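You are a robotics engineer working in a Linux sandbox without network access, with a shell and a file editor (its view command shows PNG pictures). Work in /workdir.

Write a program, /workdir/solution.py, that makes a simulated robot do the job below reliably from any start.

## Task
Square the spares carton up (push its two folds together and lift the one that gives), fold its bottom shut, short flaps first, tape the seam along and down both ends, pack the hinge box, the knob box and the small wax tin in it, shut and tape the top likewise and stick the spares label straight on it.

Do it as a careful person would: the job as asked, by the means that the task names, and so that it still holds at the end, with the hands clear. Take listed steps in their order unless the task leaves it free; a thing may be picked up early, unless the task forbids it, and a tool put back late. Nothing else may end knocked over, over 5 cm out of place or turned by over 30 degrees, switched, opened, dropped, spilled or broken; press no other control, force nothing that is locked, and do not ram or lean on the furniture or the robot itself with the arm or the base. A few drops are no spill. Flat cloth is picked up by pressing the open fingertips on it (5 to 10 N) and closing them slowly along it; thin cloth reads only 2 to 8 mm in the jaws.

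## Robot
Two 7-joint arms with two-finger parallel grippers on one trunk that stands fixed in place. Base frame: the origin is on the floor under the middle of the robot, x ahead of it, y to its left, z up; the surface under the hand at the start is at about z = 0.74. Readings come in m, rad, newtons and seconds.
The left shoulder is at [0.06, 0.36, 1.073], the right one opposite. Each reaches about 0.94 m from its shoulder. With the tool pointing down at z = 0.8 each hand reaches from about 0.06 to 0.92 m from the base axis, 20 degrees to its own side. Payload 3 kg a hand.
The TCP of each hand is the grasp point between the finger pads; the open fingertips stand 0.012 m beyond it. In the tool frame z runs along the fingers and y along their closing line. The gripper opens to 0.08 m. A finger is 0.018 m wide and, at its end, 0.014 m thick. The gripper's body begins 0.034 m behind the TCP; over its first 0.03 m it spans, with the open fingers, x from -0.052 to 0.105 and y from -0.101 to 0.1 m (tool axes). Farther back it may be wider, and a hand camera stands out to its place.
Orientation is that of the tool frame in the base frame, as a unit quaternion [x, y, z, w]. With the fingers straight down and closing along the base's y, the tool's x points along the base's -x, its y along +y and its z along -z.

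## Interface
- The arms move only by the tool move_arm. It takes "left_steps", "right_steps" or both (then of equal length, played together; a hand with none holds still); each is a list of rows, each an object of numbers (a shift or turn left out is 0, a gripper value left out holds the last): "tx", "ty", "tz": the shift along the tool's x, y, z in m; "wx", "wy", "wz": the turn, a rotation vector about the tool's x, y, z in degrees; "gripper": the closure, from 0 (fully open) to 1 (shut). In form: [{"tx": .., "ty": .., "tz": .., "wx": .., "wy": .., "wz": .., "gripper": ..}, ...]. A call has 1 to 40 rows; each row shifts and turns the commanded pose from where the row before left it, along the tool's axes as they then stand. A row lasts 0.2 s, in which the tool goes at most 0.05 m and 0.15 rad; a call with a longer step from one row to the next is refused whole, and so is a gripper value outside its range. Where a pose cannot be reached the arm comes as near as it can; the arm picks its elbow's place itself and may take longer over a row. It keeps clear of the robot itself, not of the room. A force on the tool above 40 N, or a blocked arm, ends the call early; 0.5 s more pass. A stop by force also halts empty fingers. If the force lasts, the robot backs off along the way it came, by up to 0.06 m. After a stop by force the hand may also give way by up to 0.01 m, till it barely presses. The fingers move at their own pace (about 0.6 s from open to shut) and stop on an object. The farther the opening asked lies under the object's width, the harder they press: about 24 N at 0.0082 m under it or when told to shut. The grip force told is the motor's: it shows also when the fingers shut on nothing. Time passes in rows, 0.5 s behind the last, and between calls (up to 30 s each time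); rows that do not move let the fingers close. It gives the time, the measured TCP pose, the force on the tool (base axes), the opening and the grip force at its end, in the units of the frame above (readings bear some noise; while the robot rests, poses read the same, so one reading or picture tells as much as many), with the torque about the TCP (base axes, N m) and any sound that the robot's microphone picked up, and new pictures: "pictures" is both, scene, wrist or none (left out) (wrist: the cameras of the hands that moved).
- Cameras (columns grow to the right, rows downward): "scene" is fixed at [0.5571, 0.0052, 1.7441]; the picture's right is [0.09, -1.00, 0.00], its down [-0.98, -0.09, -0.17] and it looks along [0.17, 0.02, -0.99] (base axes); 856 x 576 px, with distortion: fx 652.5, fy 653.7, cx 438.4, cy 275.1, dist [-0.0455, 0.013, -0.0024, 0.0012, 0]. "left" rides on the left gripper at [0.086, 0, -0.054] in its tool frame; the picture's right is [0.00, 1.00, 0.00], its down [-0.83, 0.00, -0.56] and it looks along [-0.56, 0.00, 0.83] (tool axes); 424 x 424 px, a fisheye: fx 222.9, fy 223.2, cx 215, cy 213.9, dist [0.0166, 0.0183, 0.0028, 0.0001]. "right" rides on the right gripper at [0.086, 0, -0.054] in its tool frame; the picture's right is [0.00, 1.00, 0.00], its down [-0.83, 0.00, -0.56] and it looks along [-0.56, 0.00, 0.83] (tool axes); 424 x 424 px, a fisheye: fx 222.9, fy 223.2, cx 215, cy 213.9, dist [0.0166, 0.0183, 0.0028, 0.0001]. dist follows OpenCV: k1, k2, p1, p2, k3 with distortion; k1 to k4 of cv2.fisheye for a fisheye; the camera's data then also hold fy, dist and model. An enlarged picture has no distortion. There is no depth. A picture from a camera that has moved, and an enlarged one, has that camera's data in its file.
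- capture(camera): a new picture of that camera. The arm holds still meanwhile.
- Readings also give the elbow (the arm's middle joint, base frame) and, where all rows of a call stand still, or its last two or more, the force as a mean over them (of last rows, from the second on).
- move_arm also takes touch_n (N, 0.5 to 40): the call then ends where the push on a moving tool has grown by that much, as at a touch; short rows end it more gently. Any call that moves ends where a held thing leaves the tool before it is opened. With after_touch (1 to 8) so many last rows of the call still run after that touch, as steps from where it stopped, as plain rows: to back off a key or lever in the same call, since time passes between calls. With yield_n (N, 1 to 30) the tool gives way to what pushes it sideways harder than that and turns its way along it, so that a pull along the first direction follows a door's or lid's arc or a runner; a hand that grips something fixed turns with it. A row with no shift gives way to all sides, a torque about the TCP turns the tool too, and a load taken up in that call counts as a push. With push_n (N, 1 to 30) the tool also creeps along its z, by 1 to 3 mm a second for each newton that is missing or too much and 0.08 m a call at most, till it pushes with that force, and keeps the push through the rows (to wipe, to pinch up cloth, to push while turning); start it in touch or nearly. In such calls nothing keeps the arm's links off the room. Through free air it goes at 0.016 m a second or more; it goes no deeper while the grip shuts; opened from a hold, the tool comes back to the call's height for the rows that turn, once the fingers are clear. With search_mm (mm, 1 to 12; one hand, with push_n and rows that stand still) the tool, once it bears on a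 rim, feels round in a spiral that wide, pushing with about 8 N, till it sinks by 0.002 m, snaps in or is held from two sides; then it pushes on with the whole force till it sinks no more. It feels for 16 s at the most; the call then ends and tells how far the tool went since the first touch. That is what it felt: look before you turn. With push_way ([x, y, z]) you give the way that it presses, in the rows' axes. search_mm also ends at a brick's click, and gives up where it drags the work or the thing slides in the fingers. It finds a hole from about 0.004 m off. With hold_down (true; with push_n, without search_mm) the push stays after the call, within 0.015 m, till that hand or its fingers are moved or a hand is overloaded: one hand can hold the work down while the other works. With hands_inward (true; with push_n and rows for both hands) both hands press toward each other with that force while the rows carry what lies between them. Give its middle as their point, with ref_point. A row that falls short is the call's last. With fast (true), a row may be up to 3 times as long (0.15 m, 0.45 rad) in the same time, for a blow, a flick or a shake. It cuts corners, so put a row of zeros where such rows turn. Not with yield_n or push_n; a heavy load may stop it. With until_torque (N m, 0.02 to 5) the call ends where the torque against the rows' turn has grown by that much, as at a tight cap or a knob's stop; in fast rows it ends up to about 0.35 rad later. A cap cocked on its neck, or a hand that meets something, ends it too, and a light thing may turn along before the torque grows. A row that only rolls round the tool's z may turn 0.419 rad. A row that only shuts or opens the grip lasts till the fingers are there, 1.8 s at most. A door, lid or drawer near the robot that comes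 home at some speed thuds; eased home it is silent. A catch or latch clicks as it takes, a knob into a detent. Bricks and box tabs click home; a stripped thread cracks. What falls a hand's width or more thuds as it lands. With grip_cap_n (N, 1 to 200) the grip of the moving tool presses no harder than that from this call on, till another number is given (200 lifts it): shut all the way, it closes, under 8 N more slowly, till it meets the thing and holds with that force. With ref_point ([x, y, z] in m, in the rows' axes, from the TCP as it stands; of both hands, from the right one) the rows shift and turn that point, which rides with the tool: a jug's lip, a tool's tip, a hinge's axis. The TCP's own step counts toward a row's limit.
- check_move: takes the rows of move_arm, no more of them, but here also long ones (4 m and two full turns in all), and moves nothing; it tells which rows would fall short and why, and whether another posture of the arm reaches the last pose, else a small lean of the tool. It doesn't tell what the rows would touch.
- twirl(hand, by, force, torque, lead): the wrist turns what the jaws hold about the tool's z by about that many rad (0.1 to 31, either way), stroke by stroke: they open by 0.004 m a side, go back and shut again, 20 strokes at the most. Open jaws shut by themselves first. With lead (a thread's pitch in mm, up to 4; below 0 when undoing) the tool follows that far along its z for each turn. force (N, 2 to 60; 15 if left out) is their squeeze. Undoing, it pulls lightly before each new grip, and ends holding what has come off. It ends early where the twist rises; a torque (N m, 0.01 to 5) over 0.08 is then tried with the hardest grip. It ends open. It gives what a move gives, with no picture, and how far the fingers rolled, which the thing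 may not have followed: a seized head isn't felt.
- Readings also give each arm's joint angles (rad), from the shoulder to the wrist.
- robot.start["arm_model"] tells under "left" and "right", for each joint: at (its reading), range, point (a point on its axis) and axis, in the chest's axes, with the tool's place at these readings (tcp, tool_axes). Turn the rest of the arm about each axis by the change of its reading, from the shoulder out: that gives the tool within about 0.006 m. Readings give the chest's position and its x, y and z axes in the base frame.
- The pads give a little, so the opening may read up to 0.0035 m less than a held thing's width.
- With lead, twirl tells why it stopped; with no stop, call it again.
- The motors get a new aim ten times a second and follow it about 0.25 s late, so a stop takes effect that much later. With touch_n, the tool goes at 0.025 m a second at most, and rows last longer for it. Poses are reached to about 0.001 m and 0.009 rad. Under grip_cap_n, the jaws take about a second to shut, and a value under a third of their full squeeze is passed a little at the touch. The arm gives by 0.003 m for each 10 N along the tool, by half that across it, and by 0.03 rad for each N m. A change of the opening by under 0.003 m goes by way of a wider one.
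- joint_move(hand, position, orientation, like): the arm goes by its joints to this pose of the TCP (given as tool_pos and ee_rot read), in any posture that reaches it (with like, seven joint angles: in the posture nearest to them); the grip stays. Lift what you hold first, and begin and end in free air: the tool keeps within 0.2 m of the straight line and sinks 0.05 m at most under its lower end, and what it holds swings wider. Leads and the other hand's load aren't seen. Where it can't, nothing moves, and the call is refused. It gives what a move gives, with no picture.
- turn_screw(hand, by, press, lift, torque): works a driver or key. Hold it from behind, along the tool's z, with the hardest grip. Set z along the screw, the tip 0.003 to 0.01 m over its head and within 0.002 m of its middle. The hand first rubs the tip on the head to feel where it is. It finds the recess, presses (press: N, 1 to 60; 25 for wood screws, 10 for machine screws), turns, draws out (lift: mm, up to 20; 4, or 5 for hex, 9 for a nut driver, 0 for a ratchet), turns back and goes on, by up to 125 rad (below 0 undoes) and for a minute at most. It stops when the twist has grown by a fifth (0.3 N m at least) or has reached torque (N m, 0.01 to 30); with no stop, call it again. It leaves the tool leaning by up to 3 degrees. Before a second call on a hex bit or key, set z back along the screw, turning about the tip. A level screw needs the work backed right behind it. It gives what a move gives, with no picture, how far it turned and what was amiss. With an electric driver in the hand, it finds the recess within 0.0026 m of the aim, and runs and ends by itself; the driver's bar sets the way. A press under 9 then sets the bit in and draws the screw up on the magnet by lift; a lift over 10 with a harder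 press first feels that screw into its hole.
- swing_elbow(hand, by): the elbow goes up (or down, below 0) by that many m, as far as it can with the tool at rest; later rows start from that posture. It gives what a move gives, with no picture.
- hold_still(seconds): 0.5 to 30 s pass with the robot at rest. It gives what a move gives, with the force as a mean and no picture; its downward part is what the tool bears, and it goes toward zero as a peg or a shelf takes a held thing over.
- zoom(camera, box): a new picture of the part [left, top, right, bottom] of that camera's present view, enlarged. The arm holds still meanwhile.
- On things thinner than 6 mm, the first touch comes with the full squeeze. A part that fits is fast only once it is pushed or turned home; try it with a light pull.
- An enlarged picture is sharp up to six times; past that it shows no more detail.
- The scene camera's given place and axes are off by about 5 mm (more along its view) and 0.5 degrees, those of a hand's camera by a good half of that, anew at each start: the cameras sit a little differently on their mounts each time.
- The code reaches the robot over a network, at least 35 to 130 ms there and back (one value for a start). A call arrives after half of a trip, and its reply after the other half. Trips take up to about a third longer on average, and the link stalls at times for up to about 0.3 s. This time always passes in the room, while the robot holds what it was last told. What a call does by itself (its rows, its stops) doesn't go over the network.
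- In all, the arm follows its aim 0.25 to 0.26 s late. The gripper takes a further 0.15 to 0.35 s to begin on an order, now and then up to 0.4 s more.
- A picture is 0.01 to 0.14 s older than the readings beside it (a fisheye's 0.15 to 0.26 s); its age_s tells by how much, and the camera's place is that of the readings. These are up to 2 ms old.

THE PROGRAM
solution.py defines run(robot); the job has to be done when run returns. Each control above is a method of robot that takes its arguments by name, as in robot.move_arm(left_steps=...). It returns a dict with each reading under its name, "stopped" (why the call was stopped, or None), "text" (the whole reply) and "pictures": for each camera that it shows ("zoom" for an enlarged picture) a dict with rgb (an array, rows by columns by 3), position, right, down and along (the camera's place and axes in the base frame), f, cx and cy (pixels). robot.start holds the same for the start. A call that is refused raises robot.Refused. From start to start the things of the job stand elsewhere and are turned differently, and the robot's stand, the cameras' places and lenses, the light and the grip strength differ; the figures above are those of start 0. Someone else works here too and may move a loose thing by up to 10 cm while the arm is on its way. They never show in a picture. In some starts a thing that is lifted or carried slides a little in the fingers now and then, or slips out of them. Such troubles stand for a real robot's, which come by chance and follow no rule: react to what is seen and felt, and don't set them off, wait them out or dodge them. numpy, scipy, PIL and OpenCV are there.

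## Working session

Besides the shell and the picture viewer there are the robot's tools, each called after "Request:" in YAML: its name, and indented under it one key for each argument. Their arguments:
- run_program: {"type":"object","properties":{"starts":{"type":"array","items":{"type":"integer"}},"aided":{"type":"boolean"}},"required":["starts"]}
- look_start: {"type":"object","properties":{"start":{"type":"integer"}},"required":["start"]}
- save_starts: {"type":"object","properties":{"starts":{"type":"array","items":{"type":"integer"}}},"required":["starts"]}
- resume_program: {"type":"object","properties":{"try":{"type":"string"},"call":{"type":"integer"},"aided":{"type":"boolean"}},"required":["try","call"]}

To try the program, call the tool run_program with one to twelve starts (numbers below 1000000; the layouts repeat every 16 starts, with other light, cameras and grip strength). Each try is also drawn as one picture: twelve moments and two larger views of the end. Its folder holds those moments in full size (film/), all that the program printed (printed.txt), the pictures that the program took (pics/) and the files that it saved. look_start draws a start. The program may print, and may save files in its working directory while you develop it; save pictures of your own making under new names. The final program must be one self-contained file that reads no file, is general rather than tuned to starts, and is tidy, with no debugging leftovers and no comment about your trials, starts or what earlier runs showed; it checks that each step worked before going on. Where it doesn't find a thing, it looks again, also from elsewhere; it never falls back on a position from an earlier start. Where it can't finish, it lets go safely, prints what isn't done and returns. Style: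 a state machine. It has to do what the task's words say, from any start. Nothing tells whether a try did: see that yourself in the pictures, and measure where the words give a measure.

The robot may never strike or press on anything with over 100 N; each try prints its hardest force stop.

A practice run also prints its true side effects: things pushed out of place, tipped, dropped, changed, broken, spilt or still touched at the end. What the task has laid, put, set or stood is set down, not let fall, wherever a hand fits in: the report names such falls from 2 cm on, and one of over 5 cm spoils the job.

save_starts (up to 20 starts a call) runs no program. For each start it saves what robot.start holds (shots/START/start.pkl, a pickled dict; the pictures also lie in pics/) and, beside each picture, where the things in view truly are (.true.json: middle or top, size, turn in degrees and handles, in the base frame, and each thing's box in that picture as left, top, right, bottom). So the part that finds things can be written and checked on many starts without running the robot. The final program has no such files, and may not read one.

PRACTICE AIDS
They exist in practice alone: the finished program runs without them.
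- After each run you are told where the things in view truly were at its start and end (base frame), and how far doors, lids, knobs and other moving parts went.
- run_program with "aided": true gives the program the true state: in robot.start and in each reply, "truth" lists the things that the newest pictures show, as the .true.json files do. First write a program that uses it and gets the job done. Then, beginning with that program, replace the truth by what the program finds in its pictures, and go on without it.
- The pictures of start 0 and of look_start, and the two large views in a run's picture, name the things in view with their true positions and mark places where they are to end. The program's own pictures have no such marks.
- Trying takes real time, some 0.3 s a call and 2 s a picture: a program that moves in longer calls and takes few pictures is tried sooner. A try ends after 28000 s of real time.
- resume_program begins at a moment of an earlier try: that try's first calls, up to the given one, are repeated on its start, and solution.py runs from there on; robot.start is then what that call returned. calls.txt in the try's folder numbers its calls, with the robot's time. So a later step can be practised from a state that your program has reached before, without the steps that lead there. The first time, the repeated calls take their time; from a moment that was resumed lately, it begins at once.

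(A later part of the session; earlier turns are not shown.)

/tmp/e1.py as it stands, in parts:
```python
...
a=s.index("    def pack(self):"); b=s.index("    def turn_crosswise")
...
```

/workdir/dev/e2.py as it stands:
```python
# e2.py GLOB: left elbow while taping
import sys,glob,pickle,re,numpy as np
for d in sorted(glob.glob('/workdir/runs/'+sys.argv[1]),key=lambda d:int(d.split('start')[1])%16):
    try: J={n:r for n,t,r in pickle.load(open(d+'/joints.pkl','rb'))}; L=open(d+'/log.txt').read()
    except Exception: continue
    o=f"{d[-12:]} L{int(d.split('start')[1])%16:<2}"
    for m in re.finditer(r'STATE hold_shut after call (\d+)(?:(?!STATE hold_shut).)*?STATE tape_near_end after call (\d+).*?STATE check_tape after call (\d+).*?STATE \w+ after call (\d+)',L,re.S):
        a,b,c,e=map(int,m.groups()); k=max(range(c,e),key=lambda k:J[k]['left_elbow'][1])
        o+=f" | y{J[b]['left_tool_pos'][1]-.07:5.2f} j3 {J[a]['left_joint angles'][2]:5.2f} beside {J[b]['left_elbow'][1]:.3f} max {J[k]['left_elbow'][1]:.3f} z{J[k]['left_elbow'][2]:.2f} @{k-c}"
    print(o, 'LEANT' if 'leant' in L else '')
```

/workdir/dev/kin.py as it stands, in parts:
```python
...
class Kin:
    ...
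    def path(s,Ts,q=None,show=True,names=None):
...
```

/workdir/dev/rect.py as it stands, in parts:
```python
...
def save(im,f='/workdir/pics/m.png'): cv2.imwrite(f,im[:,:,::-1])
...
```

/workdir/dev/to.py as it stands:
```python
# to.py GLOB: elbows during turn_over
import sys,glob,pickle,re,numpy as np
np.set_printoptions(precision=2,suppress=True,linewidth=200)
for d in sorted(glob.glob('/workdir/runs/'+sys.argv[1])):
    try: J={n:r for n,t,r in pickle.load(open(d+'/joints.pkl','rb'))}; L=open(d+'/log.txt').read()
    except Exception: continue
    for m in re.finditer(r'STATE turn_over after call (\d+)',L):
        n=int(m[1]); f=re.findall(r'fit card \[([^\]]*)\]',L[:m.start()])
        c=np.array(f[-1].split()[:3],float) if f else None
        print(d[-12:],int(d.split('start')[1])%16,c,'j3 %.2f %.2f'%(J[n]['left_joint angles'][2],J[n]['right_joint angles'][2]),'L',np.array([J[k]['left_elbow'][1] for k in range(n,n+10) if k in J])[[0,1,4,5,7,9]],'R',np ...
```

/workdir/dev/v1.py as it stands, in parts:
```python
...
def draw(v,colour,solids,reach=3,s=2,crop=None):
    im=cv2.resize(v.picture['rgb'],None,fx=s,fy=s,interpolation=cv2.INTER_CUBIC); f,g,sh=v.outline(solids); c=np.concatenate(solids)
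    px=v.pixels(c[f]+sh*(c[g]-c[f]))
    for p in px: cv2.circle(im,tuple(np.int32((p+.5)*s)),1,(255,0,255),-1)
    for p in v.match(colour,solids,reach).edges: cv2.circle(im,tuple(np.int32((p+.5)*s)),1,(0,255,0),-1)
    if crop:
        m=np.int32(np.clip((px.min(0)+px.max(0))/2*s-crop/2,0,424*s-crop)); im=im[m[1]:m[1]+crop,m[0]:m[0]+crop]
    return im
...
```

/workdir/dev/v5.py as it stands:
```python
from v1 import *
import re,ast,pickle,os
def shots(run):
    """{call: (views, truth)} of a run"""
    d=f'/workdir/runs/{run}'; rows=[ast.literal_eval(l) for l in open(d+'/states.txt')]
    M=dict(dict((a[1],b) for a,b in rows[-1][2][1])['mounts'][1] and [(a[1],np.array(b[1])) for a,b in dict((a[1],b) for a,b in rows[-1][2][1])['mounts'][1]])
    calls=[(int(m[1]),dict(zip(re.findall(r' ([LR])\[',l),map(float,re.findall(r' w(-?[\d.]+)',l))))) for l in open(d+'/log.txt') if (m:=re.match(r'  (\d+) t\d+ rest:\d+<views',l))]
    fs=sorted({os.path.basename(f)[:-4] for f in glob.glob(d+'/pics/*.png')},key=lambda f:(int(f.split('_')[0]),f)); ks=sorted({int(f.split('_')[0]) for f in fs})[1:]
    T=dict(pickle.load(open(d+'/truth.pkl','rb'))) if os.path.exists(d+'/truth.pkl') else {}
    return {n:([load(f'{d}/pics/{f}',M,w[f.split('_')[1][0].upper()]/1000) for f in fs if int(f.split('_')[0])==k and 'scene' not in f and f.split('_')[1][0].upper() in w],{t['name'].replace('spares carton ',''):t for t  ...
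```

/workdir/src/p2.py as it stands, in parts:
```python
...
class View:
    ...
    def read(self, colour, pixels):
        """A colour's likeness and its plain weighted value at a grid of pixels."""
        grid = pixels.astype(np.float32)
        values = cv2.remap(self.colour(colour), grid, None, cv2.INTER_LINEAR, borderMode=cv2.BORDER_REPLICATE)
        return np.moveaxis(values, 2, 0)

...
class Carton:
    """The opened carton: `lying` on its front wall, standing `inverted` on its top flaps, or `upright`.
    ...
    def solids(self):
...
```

Request:
run_program:
  starts: [314,321,305,273,256,287,318,316]
  aided: true

```text
start 314: the program ran to its end; ended at 901 s after 376 calls; force stops 0; side effects: none; picture: runs/062_start314/film.png
truly, at the start (base frame, m): hinge box middle [0.821, 0.309, 0.755], turned -148.0 degrees; spares carton inside top [0.701, -0.034, 0.823], turned -96.0 degrees; knob box middle [0.654, 0.216, 0.758], turned -137.0 degrees; small wax tin middle [0.759, 0.197, 0.757], turned -66.0 degrees; spares label middle [0.786, -0.421, 0.815], turned -72.0 degrees; spares carton back bottom flap middle [0.637, -0.188, 0.751], turned to 0.0 degrees (shut 90.0, open 0.0); spares carton back wall middle [0.728, -0.198, 0.751], turned to 178.0 degrees (shut 90.0, open 0.0); spares carton back top flap middle [0.819, -0.208, 0.751], turned to 0.0 degrees (shut 90.0, open 0.0); spares carton front bottom flap middle [0.655, -0.029, 0.742], turned to 0.0 degrees (shut 90.0, open 0.0); spares carton left bottom flap middle [0.662, 0.001, 0.748], turned to 0.0 degrees (shut 90.0, open 0.0); spares carton left wall middle [0.749, -0.009, 0.748], turned to 2.0 degrees (shut 90.0, open 0.0); label feeder middle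 [0.81, -0.413, 0.777], turned -72.0 degrees; spares carton front top flap middle [0.837, -0.049, 0.742], turned to 0.0 degrees (shut 90.0, open 0.0); red tape gun middle [0.619, -0.496, 0.769], turned 79.0 degrees; spares carton left top flap middle [0.836, -0.019, 0.748], turned to 0.0 degrees (shut 90.0, open 0.0)
truly, at the end (base frame, m): spares carton middle [0.643, -0.132, 0.792], turned -180.0 degrees; spares label middle [0.636, -0.09, 0.845], turned -89.0 degrees; red tape gun middle [0.619, -0.488, 0.769], turned 81.0 degrees; spares carton front top flap middle [0.643, -0.092, 0.843], turned to 90.2 degrees (shut 90.0, open 0.0); spares carton back top flap middle [0.636, -0.01, 0.843], turned to 90.0 degrees (shut 90.0, open 0.0); spares carton back wall middle [0.636, 0.031, 0.792], turned to 92.4 degrees (shut 90.0, open 0.0); label feeder middle [0.81, -0.413, 0.777], turned -72.0 degrees; spares carton right top flap middle [0.569, -0.049, 0.839], turned to 89.9 degrees (shut 90.0, open 0.0); spares carton left top flap middle [0.711, -0.052, 0.839], turned to 89.9 degrees (shut 90.0, open 0.0); spares carton right wall middle [0.528, -0.051, 0.792], turned to 87.6 degrees (shut 90.0, open 0.0)
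truly, parts that move: spares carton back bottom flap turns from 90 (shut) to 0 (open) degrees: 0 at the start, -61.3 to 90.3 on the way, 90 at the end; spares carton back wall turns from 90 (shut) to 0 (open) degrees: 178 at the start, 45 to 178 on the way, 92.4 at the end; spares carton back top flap turns from 90 (shut) to 0 (open) degrees: 0 at the start, -61.1 to 90.3 on the way, 90 at the end; spares carton front bottom flap turns from 90 (shut) to 0 (open) degrees: 0 at the start, -10.3 to 90.3 on the way, 90 at the end; spares carton left bottom flap turns from 90 (shut) to 0 (open) degrees: 0 at the start, 0 to 127.7 on the way, 89.7 at the end; spares carton left wall turns from 90 (shut) to 0 (open) degrees: 2 at the start, 2 to 135 on the way, 87.6 at the end; spares carton front top flap turns from 90 (shut) to 0 (open) degrees: 0 at the start, -10.4 to 90.3 on the way, 90.2 at the end; spares carton left top flap turns from 90 (shut) to 0 (open) degrees: 0 at the start, -1 to 125.2 on the way, 89.9 at the end
clear_space: the fingers missed the knob box
The carton is packed, shut and labelled.

start 321: the program ran to its end; ended at 919 s after 402 calls; force stops 0; side effects: none; picture: runs/062_start321/film.png
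truly, at the start (base frame, m): spares carton middle [0.695, -0.113, 0.742], turned -73.0 degrees; hinge box middle [0.743, 0.159, 0.755], turned 119.0 degrees; spares carton inside top [0.653, -0.126, 0.823], turned -73.0 degrees; knob box middle [0.575, 0.068, 0.758], turned 6.0 degrees; small wax tin middle [0.898, 0.132, 0.757], turned -172.0 degrees; spares label middle [0.885, -0.467, 0.815], turned -94.0 degrees; spares carton back bottom flap middle [0.656, -0.293, 0.751], turned to 0.0 degrees (shut 90.0, open 0.0); spares carton right bottom flap middle [0.669, -0.32, 0.745], turned to -0.0 degrees (shut 90.0, open 0.0); spares carton back wall middle [0.743, -0.265, 0.751], turned to 178.0 degrees (shut 90.0, open 0.0); spares carton right wall middle [0.752, -0.294, 0.745], turned to 2.0 degrees (shut 90.0, open 0.0); red tape gun middle [0.666, -0.535, 0.769], turned 65.0 degrees; spares carton front bottom flap middle [0.608, -0.14, 0.742], turned to 0.0 degrees (shut 90.0, open 0.0); spares carton left bottom flap middle [0.603, -0.11, 0.748], turned to 0.0 degrees (shut 90.0, open 0.0); spares carton back top flap middle [0.831, -0.238, 0.751], turned to 0.0 degrees (shut 90.0, open 0.0); spares carton right top flap middle [0.836, -0.268, 0.745], turned to -0.0 degrees (shut 90.0, open 0.0); spares carton left wall middle [0.686, -0.084, 0.748], turned to 2.0 degrees (shut 90.0, open 0.0)
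truly, at the end (base frame, m): spares carton middle [0.649, -0.127, 0.792], turned -180.0 degrees; spares label middle [0.652, -0.09, 0.845], turned -89.0 degrees; red tape gun middle [0.666, -0.531, 0.769], turned 66.0 degrees; spares carton back top flap middle [0.642, -0.004, 0.843], turned to 90.0 degrees (shut 90.0, open 0.0); spares carton back wall middle [0.642, 0.036, 0.792], turned to 92.4 degrees (shut 90.0, open 0.0); spares carton front top flap middle [0.649, -0.087, 0.843], turned to 90.2 degrees (shut 90.0, open 0.0); spares carton right top flap middle [0.574, -0.044, 0.839], turned to 89.9 degrees (shut 90.0, open 0.0); spares carton right wall middle [0.533, -0.046, 0.792], turned to 87.6 degrees (shut 90.0, open 0.0)
truly, parts that move: spares carton back bottom flap turns from 90 (shut) to 0 (open) degrees: 0 at the start, -61 to 90.3 on the way, 90 at the end; spares carton right bottom flap turns from 90 (shut) to 0 (open) degrees: -0 at the start, -0 to 126.8 on the way, 89.7 at the end; spares carton back wall turns from 90 (shut) to 0 (open) degrees: 178 at the start, 45 to 178 on the way, 92.4 at the end; spares carton right wall turns from 90 (shut) to 0 (open) degrees: 2 at the start, 2 to 135 on the way, 87.6 at the end; spares carton front bottom flap turns from 90 (shut) to 0 (open) degrees: 0 at the start, -9.1 to 90.3 on the way, 90 at the end; spares carton left bottom flap turns from 90 (shut) to 0 (open) degrees: 0 at the start, 0 to 126.9 on the way, 89.7 at the end; spares carton back top flap turns from 90 (shut) to 0 (open) degrees: 0 at the start, -62.9 to 90.3 on the way, 90 at the end; spares carton right top flap turns from 90 (shut) to 0 (open) degrees: -0 at the start, -0 to 127.4 on the way, 89.9 at the end
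The carton is packed, shut and labelled.

start 305: the program ran to its end; ended at 939 s after 393 calls; force stops 0; side effects: none; picture: runs/062_start305/film.png
truly, at the start (base frame, m): spares carton middle [0.695, -0.113, 0.742], turned -73.0 degrees; hinge box middle [0.743, 0.159, 0.755], turned 119.0 degrees; spares carton inside top [0.653, -0.126, 0.823], turned -73.0 degrees; knob box middle [0.575, 0.068, 0.758], turned 6.0 degrees; small wax tin middle [0.898, 0.132, 0.757], turned -172.0 degrees; spares label middle [0.885, -0.467, 0.815], turned -94.0 degrees; spares carton back bottom flap middle [0.656, -0.293, 0.751], turned to 0.0 degrees (shut 90.0, open 0.0); spares carton right bottom flap middle [0.669, -0.32, 0.745], turned to -0.0 degrees (shut 90.0, open 0.0); spares carton front bottom flap middle [0.608, -0.14, 0.742], turned to 0.0 degrees (shut 90.0, open 0.0); spares carton left wall middle [0.686, -0.084, 0.748], turned to 2.0 degrees (shut 90.0, open 0.0); spares carton left bottom flap middle [0.603, -0.11, 0.748], turned to 0.0 degrees (shut 90.0, open 0.0); spares carton left top flap middle [0.77, -0.058, 0.748], turned to 0.0 degrees (shut 90.0, open 0.0); red tape gun middle [0.666, -0.535, 0.769], turned 65.0 degrees; spares carton back wall middle [0.743, -0.265, 0.751], turned to 178.0 degrees (shut 90.0, open 0.0); spares carton right wall middle [0.752, -0.294, 0.745], turned to 2.0 degrees (shut 90.0, open 0.0); spares carton front top flap middle [0.783, -0.085, 0.742], turned to 0.0 degrees (shut 90.0, open 0.0)
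truly, at the end (base frame, m): spares carton middle [0.643, -0.132, 0.792], turned -180.0 degrees; spares label middle [0.639, -0.092, 0.845], turned -91.0 degrees; red tape gun middle [0.668, -0.538, 0.769], turned 67.0 degrees; spares carton back top flap middle [0.636, -0.01, 0.843], turned to 90.0 degrees (shut 90.0, open 0.0); spares carton front top flap middle [0.642, -0.092, 0.843], turned to 90.2 degrees (shut 90.0, open 0.0); spares carton back wall middle [0.636, 0.031, 0.792], turned to 92.4 degrees (shut 90.0, open 0.0); spares carton right top flap middle [0.568, -0.049, 0.839], turned to 89.9 degrees (shut 90.0, open 0.0); spares carton left top flap middle [0.71, -0.052, 0.839], turned to 89.9 degrees (shut 90.0, open 0.0)
truly, parts that move: spares carton back bottom flap turns from 90 (shut) to 0 (open) degrees: 0 at the start, -61.9 to 90.3 on the way, 90 at the end; spares carton right bottom flap turns from 90 (shut) to 0 (open) degrees: -0 at the start, -0 to 126 on the way, 89.7 at the end; spares carton front bottom flap turns from 90 (shut) to 0 (open) degrees: 0 at the start, -10.1 to 90.3 on the way, 90 at the end; spares carton left wall turns from 90 (shut) to 0 (open) degrees: 2 at the start, 2 to 135 on the way, 87.6 at the end; spares carton left bottom flap turns from 90 (shut) to 0 (open) degrees: 0 at the start, 0 to 125.2 on the way, 89.7 at the end; spares carton left top flap turns from 90 (shut) to 0 (open) degrees: 0 at the start, -1.4 to 126.6 on the way, 89.9 at the end; spares carton back wall turns from 90 (shut) to 0 (open) degrees: 178 at the start, 45 to 178 on the way, 92.4 at the end; spares carton right wall turns from 90 (shut) to 0 (open) degrees: 2 at the start, 2 to 135 on the way, 87.6 at the end
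The carton is packed, shut and labelled.

start 273: the program ran to its end; ended at 726 s after 333 calls; force stops 0; side effects: none; picture: runs/062_start273/film.png
truly, at the start (base frame, m): spares carton middle [0.695, -0.113, 0.742], turned -73.0 degrees; hinge box middle [0.743, 0.159, 0.755], turned 119.0 degrees; spares carton inside top [0.653, -0.126, 0.823], turned -73.0 degrees; knob box middle [0.575, 0.068, 0.758], turned 6.0 degrees; small wax tin middle [0.898, 0.132, 0.757], turned -172.0 degrees; spares label middle [0.885, -0.467, 0.815], turned -94.0 degrees; spares carton front bottom flap middle [0.608, -0.14, 0.742], turned to 0.0 degrees (shut 90.0, open 0.0); spares carton back bottom flap middle [0.656, -0.293, 0.751], turned to 0.0 degrees (shut 90.0, open 0.0); spares carton left bottom flap middle [0.603, -0.11, 0.748], turned to 0.0 degrees (shut 90.0, open 0.0); spares carton back wall middle [0.743, -0.265, 0.751], turned to 178.0 degrees (shut 90.0, open 0.0); spares carton left wall middle [0.686, -0.084, 0.748], turned to 2.0 degrees (shut 90.0, open 0.0); red tape gun middle [0.666, -0.535, 0.769], turned 65.0 degrees; spares carton left top flap middle [0.77, -0.058, 0.748], turned to 0.0 degrees (shut 90.0, open 0.0); spares carton front top flap middle [0.783, -0.085, 0.742], turned to 0.0 degrees (shut 90.0, open 0.0); spares carton back top flap middle [0.831, -0.238, 0.751], turned to 0.0 degrees (shut 90.0, open 0.0)
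truly, at the end (base frame, m): spares carton middle [0.634, -0.134, 0.871], turned -3.0 degrees; hinge box middle [0.742, 0.257, 0.755], turned 127.0 degrees; spares carton inside top [0.638, -0.052, 0.916], turned -3.0 degrees; knob box middle [0.598, 0.256, 0.758], turned 24.0 degrees; small wax tin middle [0.818, 0.358, 0.757], turned -156.0 degrees; spares label middle [0.885, -0.467, 0.815], turned -94.0 degrees; spares carton front bottom flap middle [0.636, -0.101, 0.947], turned to 52.8 degrees (shut 90.0, open 0.0); spares carton back bottom flap middle [0.643, -0.003, 0.947], turned to 52.8 degrees (shut 90.0, open 0.0); spares carton right bottom flap middle [0.71, -0.055, 0.92], turned to 88.1 degrees (shut 90.0, open 0.0); spares carton left bottom flap middle [0.568, -0.049, 0.92], turned to 88.1 degrees (shut 90.0, open 0.0); spares carton back wall middle [0.644, 0.03, 0.871], turned to 91.1 degrees (shut 90.0, open 0.0); spares carton left wall middle [0.528, -0.047, 0.871], turned to 88.9 degrees (shut 90.0, open 0.0); spares carton back top flap middle [0.644, 0.029, 0.78], turned to 1.3 degrees (shut 90.0, open 0.0); spares carton left top flap middle [0.527, -0.047, 0.784], turned to -1.0 degrees (shut 90.0, open 0.0); red tape gun middle [0.89, -0.203, 0.802], turned -157.0 degrees
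truly, parts that move: spares carton front bottom flap turns from 90 (shut) to 0 (open) degrees: 0 at the start, -9 to 90.3 on the way, 52.8 at the end; spares carton back bottom flap turns from 90 (shut) to 0 (open) degrees: 0 at the start, -60.8 to 90.3 on the way, 52.8 at the end; spares carton left bottom flap turns from 90 (shut) to 0 (open) degrees: 0 at the start, 0 to 126 on the way, 88.1 at the end; spares carton back wall turns from 90 (shut) to 0 (open) degrees: 178 at the start, 45 to 178 on the way, 91.1 at the end; spares carton left wall turns from 90 (shut) to 0 (open) degrees: 2 at the start, 2 to 135 on the way, 88.9 at the end; spares carton left top flap turns from 90 (shut) to 0 (open) degrees: 0 at the start, -1.4 to 0 on the way, -1 at the end; spares carton front top flap turns from 90 (shut) to 0 (open) degrees: 0 at the start, -0.6 to 3.2 on the way, 0.8 at the end; spares carton back top flap turns from 90 (shut) to 0 (open) degrees: 0 at the start, -1.6 to 3.9 on the way, 1.3 at the end
fetch_gun: the arm stopped in row 7 (right hand): the held thing left the tool; the commanded pose is now the measured one
fetch_gun: the arm stopped in row 40 (right hand): the held thing left the tool; the commanded pose is now the measured one
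take_stock: the tape gun is not to be seen
take_stock: the tape gun is not to be seen
take_stock: the tape gun is not to be seen
take_stock: the tape gun is not to be seen
take_stock: the tape gun is not to be seen
take_stock: the tape gun is not to be seen
take_stock: the tape gun is not to be seen
Not done: tape the bottom, pack the carton, fold the top shut, tape the top, stick the label on.

start 256: the program ran to its end; ended at 959 s after 410 calls; force stops 0; side effects: none; picture: runs/062_start256/film.png
truly, at the start (base frame, m): hinge box middle [0.613, 0.335, 0.755], turned 121.0 degrees; spares carton inside top [0.677, 0.153, 0.823], turned -107.0 degrees; knob box middle [0.754, 0.341, 0.758], turned 162.0 degrees; small wax tin middle [0.837, -0.102, 0.757], turned 72.0 degrees; spares label middle [0.828, -0.288, 0.815], turned -80.0 degrees; spares carton left bottom flap middle [0.645, 0.195, 0.748], turned to 0.0 degrees (shut 90.0, open 0.0); spares carton front bottom flap middle [0.632, 0.167, 0.742], turned to 0.0 degrees (shut 90.0, open 0.0); spares carton right bottom flap middle [0.582, -0.016, 0.745], turned to -0.0 degrees (shut 90.0, open 0.0); red tape gun middle [0.639, -0.333, 0.769], turned 92.0 degrees; spares carton back bottom flap middle [0.586, 0.014, 0.751], turned to 0.0 degrees (shut 90.0, open 0.0); spares carton right wall middle [0.665, -0.042, 0.745], turned to 2.0 degrees (shut 90.0, open 0.0); spares carton left wall middle [0.728, 0.169, 0.748], turned to 2.0 degrees (shut 90.0, open 0.0); spares carton back wall middle [0.674, -0.013, 0.751], turned to 178.0 degrees (shut 90.0, open 0.0); spares carton right top flap middle [0.749, -0.066, 0.745], turned to -0.0 degrees (shut 90.0, open 0.0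); spares carton back top flap middle [0.761, -0.039, 0.751], turned to 0.0 degrees (shut 90.0, open 0.0); spares carton left top flap middle [0.812, 0.144, 0.748], turned to 0.0 degrees (shut 90.0, open 0.0)
truly, at the end (base frame, m): spares carton middle [0.649, -0.039, 0.792], turned -179.0 degrees; spares label middle [0.645, 0.005, 0.845], turned -89.0 degrees; red tape gun middle [0.634, -0.322, 0.769], turned 94.0 degrees; spares carton front top flap middle [0.648, 0.002, 0.843], turned to 90.2 degrees (shut 90.0, open 0.0); spares carton right top flap middle [0.572, 0.043, 0.839], turned to 89.9 degrees (shut 90.0, open 0.0); spares carton right wall middle [0.532, 0.041, 0.792], turned to 87.6 degrees (shut 90.0, open 0.0); spares carton left top flap middle [0.715, 0.043, 0.839], turned to 89.9 degrees (shut 90.0, open 0.0); spares carton back top flap middle [0.64, 0.084, 0.843], turned to 90.0 degrees (shut 90.0, open 0.0); spares carton back wall middle [0.639, 0.124, 0.792], turned to 92.4 degrees (shut 90.0, open 0.0); label feeder middle [0.853, -0.284, 0.777], turned -80.0 degrees
truly, parts that move: spares carton left bottom flap turns from 90 (shut) to 0 (open) degrees: 0 at the start, 0 to 125 on the way, 89.7 at the end; spares carton front bottom flap turns from 90 (shut) to 0 (open) degrees: 0 at the start, -9.9 to 90.3 on the way, 90 at the end; spares carton right bottom flap turns from 90 (shut) to 0 (open) degrees: -0 at the start, -0 to 125.9 on the way, 89.7 at the end; spares carton back bottom flap turns from 90 (shut) to 0 (open) degrees: 0 at the start, -61.7 to 90.3 on the way, 90 at the end; spares carton right wall turns from 90 (shut) to 0 (open) degrees: 2 at the start, 2 to 135 on the way, 87.6 at the end; spares carton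 left wall turns from 90 (shut) to 0 (open) degrees: 2 at the start, 2 to 135 on the way, 87.6 at the end; spares carton back wall turns from 90 (shut) to 0 (open) degrees: 178 at the start, 45 to 178 on the way, 92.4 at the end; spares carton right top flap turns from 90 (shut) to 0 (open) degrees: -0 at the start, -0 to 126 on the way, 89.9 at the end
clear_space: the fingers came down on something by the knob box
The carton is packed, shut and labelled.

start 287: the program ran to its end; ended at 1079 s after 453 calls; force stops 0; side effects: none; picture: runs/062_start287/film.png
truly, at the start (base frame, m): hinge box middle [0.73, 0.247, 0.755], turned 7.0 degrees; spares carton inside top [0.64, -0.056, 0.823], turned -108.0 degrees; knob box middle [0.79, 0.15, 0.758], turned -137.0 degrees; small wax tin middle [0.868, 0.044, 0.757], turned 0.0 degrees; spares label middle [0.875, -0.364, 0.815], turned -91.0 degrees; spares carton back wall middle [0.633, -0.222, 0.751], turned to 178.0 degrees (shut 90.0, open 0.0); spares carton right wall middle [0.624, -0.251, 0.745], turned to 2.0 degrees (shut 90.0, open 0.0); spares carton back top flap middle [0.72, -0.25, 0.751], turned to 0.0 degrees (shut 90.0, open 0.0); spares carton right top flap middle [0.707, -0.277, 0.745], turned to -0.0 degrees (shut 90.0, open 0.0); spares carton back bottom flap middle [0.546, -0.194, 0.751], turned to 0.0 degrees (shut 90.0, open 0.0); spares carton right bottom flap middle [0.541, -0.224, 0.745], turned to -0.0 degrees (shut 90.0, open 0.0); spares carton front top flap middle [0.769, -0.098, 0.742], turned to 0.0 degrees (shut 90.0, open 0.0); spares carton left wall middle [0.692, -0.041, 0.748], turned to 2.0 degrees (shut 90.0, open 0.0); spares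 carton front bottom flap middle [0.595, -0.042, 0.742], turned to 0.0 degrees (shut 90.0, open 0.0); spares carton left top flap middle [0.775, -0.068, 0.748], turned to 0.0 degrees (shut 90.0, open 0.0); spares carton left bottom flap middle [0.608, -0.014, 0.748], turned to 0.0 degrees (shut 90.0, open 0.0)
truly, at the end (base frame, m): spares carton middle [0.645, -0.135, 0.792], turned -180.0 degrees; spares label middle [0.644, -0.093, 0.845], turned -89.0 degrees; red tape gun middle [0.727, -0.505, 0.769], turned 100.0 degrees; spares carton front top flap middle [0.645, -0.094, 0.843], turned to 90.2 degrees (shut 90.0, open 0.0); spares carton back top flap middle [0.638, -0.012, 0.843], turned to 90.0 degrees (shut 90.0, open 0.0); spares carton back wall middle [0.638, 0.029, 0.792], turned to 92.4 degrees (shut 90.0, open 0.0); spares carton right top flap middle [0.57, -0.052, 0.839], turned to 89.9 degrees (shut 90.0, open 0.0); spares carton left top flap middle [0.713, -0.054, 0.839], turned to 89.9 degrees (shut 90.0, open 0.0); spares carton right wall middle [0.53, -0.053, 0.792], turned to 87.6 degrees (shut 90.0, open 0.0)
truly, parts that move: spares carton back wall turns from 90 (shut) to 0 (open) degrees: 178 at the start, 45 to 178 on the way, 92.4 at the end; spares carton right wall turns from 90 (shut) to 0 (open) degrees: 2 at the start, 2 to 135 on the way, 87.6 at the end; spares carton back top flap turns from 90 (shut) to 0 (open) degrees: 0 at the start, -60.2 to 90.3 on the way, 90 at the end; spares carton right top flap turns from 90 (shut) to 0 (open) degrees: -0 at the start, -0 to 129.1 on the way, 89.9 at the end; spares carton back bottom flap turns from 90 (shut) to 0 (open) degrees: 0 at the start, -61.4 to 90.3 on the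 way, 90 at the end; spares carton right bottom flap turns from 90 (shut) to 0 (open) degrees: -0 at the start, -0 to 126.4 on the way, 89.7 at the end; spares carton front top flap turns from 90 (shut) to 0 (open) degrees: 0 at the start, -10.9 to 90.3 on the way, 90.2 at the end; spares carton left wall turns from 90 (shut) to 0 (open) degrees: 2 at the start, 2 to 135 on the way, 87.6 at the end
clear_space: the arm stopped in row 7 (left hand): the held thing left the tool; the commanded pose is now the measured one
The carton is packed, shut and labelled.

start 318: the program ran to its end; ended at 901 s after 381 calls; force stops 0; side effects: none; picture: runs/062_start318/film.png
truly, at the start (base frame, m): hinge box middle [0.669, 0.382, 0.755], turned 75.0 degrees; spares carton inside top [0.654, 0.139, 0.823], turned -101.0 degrees; knob box middle [0.576, 0.357, 0.758], turned -91.0 degrees; small wax tin middle [0.812, 0.394, 0.757], turned 65.0 degrees; spares label middle [0.891, -0.256, 0.815], turned -121.0 degrees; spares carton back bottom flap middle [0.578, -0.009, 0.751], turned to 0.0 degrees (shut 90.0, open 0.0); spares carton right bottom flap middle [0.576, -0.039, 0.745], turned to -0.0 degrees (shut 90.0, open 0.0); spares carton left bottom flap middle [0.618, 0.177, 0.748], turned to 0.0 degrees (shut 90.0, open 0.0); spares carton back wall middle [0.668, -0.026, 0.751], turned to 178.0 degrees (shut 90.0, open 0.0); spares carton front bottom flap middle [0.608, 0.148, 0.742], turned to 0.0 degrees (shut 90.0, open 0.0); spares carton left wall middle [0.704, 0.161, 0.748], turned to 2.0 degrees (shut 90.0, open 0.0); spares carton back top flap middle [0.758, -0.043, 0.751], turned to 0.0 degrees (shut 90.0, open 0.0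); red tape gun middle [0.714, -0.323, 0.769], turned 79.0 degrees; spares carton left top flap middle [0.789, 0.144, 0.748], turned to 0.0 degrees (shut 90.0, open 0.0)
truly, at the end (base frame, m): spares carton middle [0.644, -0.045, 0.792], turned 179.0 degrees; spares label middle [0.644, -0.005, 0.845], turned -91.0 degrees; spares carton front top flap middle [0.644, -0.005, 0.843], turned to 90.2 degrees (shut 90.0, open 0.0); red tape gun middle [0.713, -0.321, 0.769], turned 81.0 degrees; spares carton right top flap middle [0.57, 0.039, 0.839], turned to 89.9 degrees (shut 90.0, open 0.0); spares carton left top flap middle [0.713, 0.034, 0.839], turned to 89.9 degrees (shut 90.0, open 0.0); spares carton right wall middle [0.53, 0.038, 0.792], turned to 87.6 degrees (shut 90.0, open 0.0); spares carton back top flap middle [0.639, 0.077, 0.843], turned to 90.1 degrees (shut 90.0, open 0.0); spares carton back wall middle [0.639, 0.118, 0.792], turned to 92.4 degrees (shut 90.0, open 0.0)
truly, parts that move: spares carton back bottom flap turns from 90 (shut) to 0 (open) degrees: 0 at the start, -63.5 to 90.3 on the way, 90 at the end; spares carton right bottom flap turns from 90 (shut) to 0 (open) degrees: -0 at the start, -0 to 126.8 on the way, 89.7 at the end; spares carton left bottom flap turns from 90 (shut) to 0 (open) degrees: 0 at the start, 0 to 125.5 on the way, 89.7 at the end; spares carton back wall turns from 90 (shut) to 0 (open) degrees: 178 at the start, 45 to 178 on the way, 92.4 at the end; spares carton front bottom flap turns from 90 (shut) to 0 (open) degrees: 0 at the start, -10.5 to 90.3 on the way, 90 at the end; spares carton left wall turns from 90 (shut) to 0 (open) degrees: 2 at the start, 2 to 135 on the way, 87.6 at the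 end; spares carton back top flap turns from 90 (shut) to 0 (open) degrees: 0 at the start, -61.4 to 90.3 on the way, 90.1 at the end; spares carton left top flap turns from 90 (shut) to 0 (open) degrees: 0 at the start, -1.4 to 125 on the way, 89.9 at the end
pack: the fingers missed the hinge box
The carton is packed, shut and labelled.

start 316: the program ran to its end; ended at 280 s after 128 calls; force stops 0; side effects: none; picture: runs/062_start316/film.png
truly, at the start (base frame, m): spares carton middle [0.7, 0.1, 0.742], turned -90.0 degrees; hinge box middle [0.693, 0.389, 0.755], turned 103.0 degrees; spares carton inside top [0.655, 0.1, 0.823], turned -90.0 degrees; knob box middle [0.89, 0.248, 0.758], turned -3.0 degrees; small wax tin middle [0.846, 0.375, 0.757], turned -157.0 degrees; spares label middle [0.815, -0.3, 0.815], turned -90.0 degrees; spares carton right bottom flap middle [0.613, -0.09, 0.745], turned to -0.0 degrees (shut 90.0, open 0.0); spares carton back bottom flap middle [0.609, -0.06, 0.751], turned to 0.0 degrees (shut 90.0, open 0.0); red tape gun middle [0.635, -0.366, 0.769], turned 82.0 degrees; spares carton right wall middle [0.7, -0.09, 0.745], turned to 2.0 degrees (shut 90.0, open 0.0); spares carton back wall middle [0.7, -0.06, 0.751], turned to 178.0 degrees (shut 90.0, open 0.0); spares carton front bottom flap middle [0.609, 0.1, 0.742], turned to 0.0 degrees (shut 90.0, open 0.0); spares carton right top flap middle [0.787, -0.09, 0.745], turned to -0.0 degrees (shut 90.0, open 0.0); spares carton left bottom flap middle [0.613, 0.13, 0.748], turned to 0.0 degrees (shut 90.0, open 0.0); spares carton back top flap middle [0.791, -0.06, 0.751], turned to 0.0 degrees (shut 90.0, open 0.0); spares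 carton left wall middle [0.7, 0.13, 0.748], turned to 2.0 degrees (shut 90.0, open 0.0)
truly, at the end (base frame, m): spares carton middle [0.555, 0.07, 0.871], turned -91.0 degrees; hinge box middle [0.693, 0.389, 0.755], turned 103.0 degrees; spares carton inside top [0.636, 0.068, 0.916], turned -91.0 degrees; knob box middle [0.769, 0.482, 0.758], turned -26.0 degrees; small wax tin middle [0.846, 0.375, 0.757], turned -157.0 degrees; spares label middle [0.815, -0.3, 0.815], turned -90.0 degrees; spares carton front bottom flap middle [0.554, 0.07, 0.963], turned to -1.3 degrees (shut 90.0, open 0.0); spares carton right bottom flap middle [0.636, -0.009, 0.931], turned to 72.2 degrees (shut 90.0, open 0.0); spares carton left bottom flap middle [0.636, 0.136, 0.922], turned to 85.3 degrees (shut 90.0, open 0.0); spares carton back bottom flap middle [0.719, 0.059, 0.963], turned to -1.3 degrees (shut 90.0, open 0.0); spares carton right wall middle [0.634, -0.047, 0.871], turned to 87.5 degrees (shut 90.0, open 0.0); spares carton left wall middle [0.639, 0.176, 0.871], turned to 87.5 degrees (shut 90.0, open 0.0); spares carton back wall middle [0.718, 0.059, 0.871], turned to 92.5 degrees (shut 90.0, open 0.0); spares carton right top flap middle [0.634, -0.047, 0.784], turned to 0.8 degrees (shut 90.0, open 0.0); spares carton left top flap middle [0.639, 0.177, 0.784], turned to -1.3 degrees (shut 90.0, open 0.0); spares carton front top flap middle [0.555, 0.07, 0.78], turned to 0.3 degrees (shut 90.0, open 0.0)
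truly, parts that move: spares carton right bottom flap turns from 90 (shut) to 0 (open) degrees: -0 at the start, -0 to 126.8 on the way, 72.2 at the end; spares carton back bottom flap turns from 90 (shut) to 0 (open) degrees: 0 at the start, -13.7 to 0.1 on the way, -1.3 at the end; spares carton right wall turns from 90 (shut) to 0 (open) degrees: 2 at the start, 2 to 135 on the way, 87.5 at the end; spares carton back wall turns from 90 (shut) to 0 (open) degrees: 178 at the start, 45 to 178 on the way, 92.5 at the end; spares carton front bottom flap turns from 90 (shut) to 0 (open) degrees: 0 at the start, -1.5 to 0.1 on the way, -1.3 at the end; spares carton right top flap turns from 90 (shut) to 0 (open) degrees: -0 at the start, -0 to 0.9 on the way, 0.8 at the end; spares carton left bottom flap turns from 90 (shut) to 0 (open) degrees: 0 at the start, 0 to 132.9 on the way, 85.3 at the end; spares carton back top flap turns from 90 (shut) to 0 (open) degrees: 0 at the start, -0.1 to 1.2 on the way, 1.1 at the end
fold_short_flaps: the short flaps did not stay folded
fold_short_flaps: the short flaps did not stay folded
fold_short_flaps: the short flaps did not stay folded
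fold_short_flaps: the short flaps did not stay folded
fold_short_flaps: the short flaps did not stay folded
fold_short_flaps: the short flaps did not stay folded
fold_short_flaps: the short flaps did not stay folded
Not done: fold the bottom shut, tape the bottom, pack the carton, fold the top shut, tape the top, stick the label on.
```

```bash
cd /workdir
grep -h TAIL runs/062*/log.txt | sort | cut -c5-; grep -c leant runs/062*/log.txt | tr '\n' ' '; echo; python3 dev/e2.py '062*'; python3 dev/to.py '062*'; grep -n "STATE\|fit \|SETBACK" runs/062_start316/log.txt | sed -n '/stand_up/,$p' | cut -c1-170 | head -32; sed -n 548,602p src/p3.py
```

```text
TAIL inv  1 0.88 7 5 3 4 3 4 4 4 5 7 8 8 4 1 0
TAIL inv  1 1.00 11 9 8 7 8 8 9 9 9 11 13 14 10 3 0
TAIL inv  1 1.00 13 13 12 13 13 14 14 15 16 17 17 12 4 0 0
TAIL inv  1 1.00 14 11 9 10 9 10 9 10 11 12 13 14 13 6 1
TAIL inv  1 1.00 6 5 5 5 4 4 5 6 7 8 10 11 6 1 0
TAIL inv  1 1.00 9 9 9 9 9 9 10 10 11 13 14 15 10 2 0
TAIL inv -1 1.00 21 20 20 20 19 19 20 19 20 19 19 19 9 0 0
TAIL inv -1 1.00 21 20 21 20 20 21 20 20 20 20 21 14 3 0 0
TAIL inv -1 1.00 21 22 22 21 21 21 21 21 21 21 21 21 14 3 0
TAIL inv -1 1.00 22 21 20 20 20 20 20 19 19 19 20 20 6 0 0
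TAIL inv -1 1.00 22 22 20 21 21 22 21 21 21 21 22 16 2 0 0
TAIL inv -1 1.00 23 22 21 21 21 21 21 21 21 21 22 17 3 0 0
TAIL upr  1 1.00 10 11 11 11 11 11 11 11 11 10 11 10 11 11 11
TAIL upr  1 1.00 11 10 11 11 11 11 12 12 12 12 12 13 13 15 15
TAIL upr  1 1.00 11 10 11 11 12 11 11 11 11 11 11 11 10 12 12
TAIL upr  1 1.00 12 10 9 10 10 11 11 10 10 11 12 12 12 14 14
TAIL upr  1 1.00 14 11 9 7 8 8 7 7 7 8 8 8 8 9 9
TAIL upr  1 1.00 16 14 11 9 9 8 8 9 9 10 10 10 10 11 12
TAIL upr -1 1.00 20 19 19 19 19 19 19 19 19 18 18 18 17 17 16
TAIL upr -1 1.00 20 20 19 20 19 19 19 19 19 19 19 18 17 16 16
TAIL upr -1 1.00 21 21 21 21 21 21 21 20 20 20 20 19 19 18 17
TAIL upr -1 1.00 22 21 20 21 21 21 21 21 21 20 20 19 18 18 17
TAIL upr -1 1.00 22 21 21 21 21 20 21 21 20 20 20 20 19 18 18
TAIL upr -1 1.00 22 21 21 21 22 21 21 21 21 21 21 20 20 19 19
runs/062_start256/log.txt:0 runs/062_start273/log.txt:0 runs/062_start287/log.txt:0 runs/062_start305/log.txt:0 runs/062_start314/log.txt:0 runs/062_start316/log.txt:0 runs/062_start318/log.txt:0 runs/062_start321/log.txt:0 
062_start256 L0  | y 0.03 j3  0.10 beside 0.352 max 0.354 z1.37 @2 | y 0.03 j3  0.10 beside 0.420 max 0.420 z1.27 @0 
062_start321 L1  | y-0.06 j3  0.09 beside 0.322 max 0.348 z1.40 @11 | y-0.05 j3  0.07 beside 0.356 max 0.372 z1.32 @2 
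062_start273 L1  
062_start305 L1  | y-0.06 j3  0.04 beside 0.323 max 0.348 z1.40 @11 | y-0.06 j3  0.09 beside 0.364 max 0.379 z1.32 @2 
062_start314 L10 | y-0.06 j3  0.07 beside 0.325 max 0.345 z1.39 @11 | y-0.06 j3  0.04 beside 0.362 max 0.378 z1.32 @2 
062_start316 L12 
062_start318 L14 | y 0.03 j3  0.10 beside 0.343 max 0.351 z1.40 @11 | y 0.03 j3  0.07 beside 0.409 max 0.412 z1.33 @2 
062_start287 L15 | y-0.06 j3  0.10 beside 0.321 max 0.345 z1.40 @11 | y-0.06 j3  0.05 beside 0.363 max 0.379 z1.32 @2 
062_start256 0 [ 0.65  0.09 -0.69] j3 -0.04 0.01 L [0.37 0.37 0.42 0.41 0.38 0.34] R [-0.35 -0.33 -0.38 -0.38 -0.34 -0.32]
062_start287 15 [ 0.65 -0.05  0.29] j3 0.04 -0.03 L [0.35 0.34 0.39 0.39 0.35 0.32] R [-0.36 -0.37 -0.42 -0.41 -0.38 -0.34]
062_start305 1 [ 0.65 -0.05  0.66] j3 0.06 -0.02 L [0.35 0.36 0.32 0.37 0.34 0.35] R [-0.36 -0.36 -0.36 -0.42 -0.37 -0.39]
062_start314 10 [ 0.65 -0.05 -0.53] j3 0.04 -0.02 L [0.35 0.34 0.4  0.39 0.35 0.32] R [-0.36 -0.37 -0.42 -0.41 -0.38 -0.34]
062_start318 14 [ 0.65  0.08 -0.42] j3 -0.07 0.01 L [0.37 0.37 0.42 0.41 0.38 0.34] R [-0.35 -0.34 -0.39 -0.38 -0.34 -0.32]
062_start321 1 [ 0.65 -0.05  0.65] j3 0.05 -0.02 L [0.35 0.36 0.32 0.38 0.34 0.34] R [-0.36 -0.36 -0.36 -0.41 -0.37 -0.39]
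72:STATE stand_up after call 44 t95 lying
84:    fit shaded card [  0.631   0.046 -90.149  58.719  -2.495  -4.074   1.001  -3.289] score 0.81 from [  0.65    0.061 -92.   ]
85:    fit shaded card [  0.631   0.046 -90.15   58.713  -2.497  -4.092   0.969  -3.277] score 0.82 from [  0.631   0.046 -90.149]
86:STATE turn_crosswise after call 55 t117 inverted
87:STATE fold_short_flaps after call 55 t117 inverted
93:    fit shaded card [  0.637   0.051 -89.611  88.409  -2.407  -2.574  67.24   66.961] score 0.71 from [  0.631   0.046 -90.15 ]
94:    fit shaded card [  0.637   0.051 -89.336  87.914  -2.478  -2.567   8.287  16.083] score 0.65 from [  0.631   0.046 -90.15 ]
95:    fit shaded card [  0.637   0.051 -89.609  88.405  -2.407  -2.572  67.238  66.961] score 0.71 from [  0.637   0.051 -89.611]
96:    fit shaded card [  0.637   0.051 -89.419  88.08   -2.467  -2.528  29.436  15.914] score 0.73 from [  0.637   0.051 -89.611]
97:SETBACK fold_short_flaps: Setback('the short flaps did not stay folded')
100:STATE take_stock after call 62 t134 inverted
103:    fit red [ 0.637 -0.366 84.146  0.74 ] score 0.80 from [ 0.641 -0.367 83.574]
106:    fit shaded card [  0.636   0.051 -89.606  88.07   -2.458  -2.526  42.533  18.224] score 0.73 from [  0.637   0.051 -89.419]
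107:    fit shaded card [  0.636   0.051 -89.59   88.142  -2.46   -2.519  42.534  18.243] score 0.73 from [  0.636   0.051 -89.606]
108:STATE turn_crosswise after call 66 t142 inverted
109:STATE fold_short_flaps after call 66 t142 inverted
115:    fit shaded card [  0.636   0.053 -89.962  88.339  -2.423  -2.732  67.223  66.962] score 0.71 from [  0.636   0.051 -89.59 ]
116:    fit shaded card [  0.636   0.054 -89.894  87.985  -2.471  -2.766  37.213  17.007] score 0.74 from [  0.636   0.051 -89.59 ]
117:    fit shaded card [  0.636   0.053 -89.962  88.332  -2.423  -2.728  67.223  66.962] score 0.71 from [  0.636   0.054 -89.894]
118:    fit shaded card [  0.636   0.054 -89.901  87.99   -2.471  -2.768  37.224  17.016] score 0.74 from [  0.636   0.054 -89.894]
119:SETBACK fold_short_flaps: Setback('the short flaps did not stay folded')
122:STATE take_stock after call 73 t158 inverted
125:    fit red [ 0.637 -0.366 83.84   0.74 ] score 0.79 from [ 0.637 -0.366 84.146]
128:    fit shaded card [  0.636   0.053 -89.827  88.125  -2.457  -2.674  36.505  17.919] score 0.73 from [  0.636   0.054 -89.894]
129:    fit shaded card [  0.636   0.053 -89.835  88.116  -2.454  -2.693  36.55   17.935] score 0.73 from [  0.636   0.053 -89.827]
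130:STATE turn_crosswise after call 77 t166 inverted
131:STATE fold_short_flaps after call 77 t166 inverted
137:    fit shaded card [  0.636   0.055 -90.396  88.508  -2.427  -2.953  67.258  66.945] score 0.71 from [  0.636   0.053 -89.835]
138:    fit shaded card [  0.637   0.056 -90.322  88.3    -2.456  -2.961  37.841  16.581] score 0.74 from [  0.636   0.053 -89.835]
139:    fit shaded card [  0.636   0.055 -90.397  88.501  -2.427  -2.958  67.262  66.945] score 0.71 from [  0.637   0.056 -90.322]
140:    fit shaded card [  0.637   0.056 -90.315  88.292  -2.458  -2.971  37.802  16.576] score 0.74 from [  0.637   0.056 -90.322]
141:SETBACK fold_short_flaps: Setback('the short flaps did not stay folded')
    def turn_crosswise(self):
        """Brings the carton to the station, turned so that each hand has a short flap before it."""
        carton = self.carton
        if abs(carton.yaw + 90) > 20 or np.hypot(carton.x - STATION_X, carton.y - self.station_y) > 0.045:
            self.swivel(self.station_y, -90)
        return self.fold_short_flaps

    def fold_short_flaps(self):
        """Folds both short flaps in at once, well past level; that also pulls the tube square."""
        carton = self.carton

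        def hands(fold, radius, off=0.0):
            squared = np.interp(fold, (0, 10, 20, 32, 45, 60, 75), (0, 0.1, 0.35, 0.6, 0.83, 0.93, 1))
            shear = carton.shear + squared * (90 - carton.shear)
            return [on_short_flap(carton, side, shear, fold, radius, off) for side in (1, -1)]

        ready = hands(0, 0.055, 0.02)
        self.both([[raised(hand, 0.05) for hand in ready], ready], width=OPEN)
        self.prospect = replace(carton, shear=88, ends=(67, 67))
        self.both([hands(*row) for row in ((0, 0.055), (10, 0.055), (20, 0.055), (32, 0.055), (45, 0.055), (60, 0.053),
                                           (75, 0.05), (90, 0.048), (105, 0.048), (118, 0.05))], step=0.007)
        easing = [hands(fold, 0.048) for fold in (105, 90, 70)]
        self.both([*easing, [raised(hand, 0.06) for hand in easing[-1]]], step=0.012)
        self.inspect()
        if abs(self.carton.shear - 90) > 10 or min(self.carton.ends) < 40:
            raise Setback("the short flaps did not stay folded")
        return self.turn_lengthwise

    def swivel(self, y, yaw):
        """Slides and turns the standing carton to a place by its front flap."""
        for _ in range(3):
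            carton = self.carton
            start, end = np.array([carton.x, carton.y, carton.yaw]), np.array([STATION_X, y, yaw])
            if np.linalg.norm(end[:2] - start[:2]) < 0.02 and abs(end[2] - start[2]) < 6:
                return
            middle = carton.long_hinge * Z - HALF_WIDTH * carton.across - BOARD / 2 * Y
            hinge = pose(middle, rot(X, -max(carton.front, 0)))
            pinch = hinge @ pose([0, 0, 0.065], down(180))
            way = [standing(*(start + share * (end - start))) @ pinch for share in np.linspace(0, 1, 8)]
            self.stand_by("left")
            self.arms.move(right=backed(way[0], 0.06), width=0.045)
            self.arms.move(right=way[0], step=0.015)
            if not 0.0015 < self.arms.grip("right", 0) < 0.018:
                raise Setback("the fingers missed the flap")
            self.prospect = replace(carton, x=STATION_X, y=y, yaw=yaw)
            self.arms.move(right=way, step=0.02, turn=0.1)
            self.arms.grip("right", 0.04)
            self.inspect()
        raise Setback("the carton will not turn")

    def turn_lengthwise(self):
        """Turns the seam to point away from the robot, the way that the tape will run."""
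        self.swivel(min(self.station_y, max(self.station_y - 0.05, 0)), 0)
        return self.spread_back_flap if self.carton.back > -18 else self.fold_front_flap
```

```bash
cd /workdir/dev && cat > sf.py <<'E'
# sf.py GLOB STATE: margin between the prospect's and the old carton's fit at the end of a state
import sys,glob,re,numpy as np
o=[]
for d in sorted(g for p in sys.argv[1].split(',') for g in glob.glob('/workdir/runs/'+p)):
    try: L=open(d+'/log.txt').read()
    except Exception: continue
    for m in list(re.finditer(rf'STATE {sys.argv[2]} after call \d+ t\d+ (\w+).*?(?=STATE)',L,re.S))[:2]:
        f=[(np.array(a.split(),float),float(s)) for a,s in re.findall(r'fit shaded card \[([^\]]*)\] score ([\d.]+)',m[0])]
        good=eval('lambda n:'+sys.argv[3]); a=max([s for n,s in f if good(n)]+[0]); b=max([s for n,s in f if not good(n)]+[0])
        o.append((round(a-b,2),a,m[1][:3],d[-12:-9]+'_'+d[-3:]))
print(sys.argv[2],len(o),*sorted(o)[:14]); print('median',np.median([x[0] for x in o]))
E
python3 sf.py '05[89]*,06[02]*' fold_short_flaps 'min(n[6:])>40'; cat > /tmp/a.py <<'E'
import sys; sys.path.insert(0,'/workdir/dev')
from v5 import *
S=shots('062_start316'); ks=[k for k in S if 53<=k<=62]; print(ks); ims=[]
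V=S[ks[-1]][0]
for e in ((67,67),(0,0)):
    c=Carton('inverted',.637,.051,-89.6,88.4,-2.4,-2.5,e)
    ims+=[draw(v,'shaded card',c.solids(),crop=420) for v in V]
save(ims,4)
E
python3 /tmp/a.py
```

```text
fold_short_flaps 66 (-0.03, 0.71, 'inv', '062_316') (-0.02, 0.71, 'inv', '062_316') (0, 0, 'inv', '059_301') (0, 0, 'inv', '059_301') (0.04, 0.73, 'inv', '058_295') (0.04, 0.74, 'inv', '062_314') (0.04, 0.78, 'inv', '059_300') (0.05, 0.72, 'inv', '060_281') (0.05, 0.75, 'inv', '060_301') (0.05, 0.77, 'upr', '058_285') (0.05, 0.82, 'upr', '059_305') (0.06, 0.79, 'inv', '058_288') (0.06, 0.81, 'upr', '062_305') (0.07, 0.71, 'inv', '059_306')
median 0.08499999999999999
[53, 60]
```

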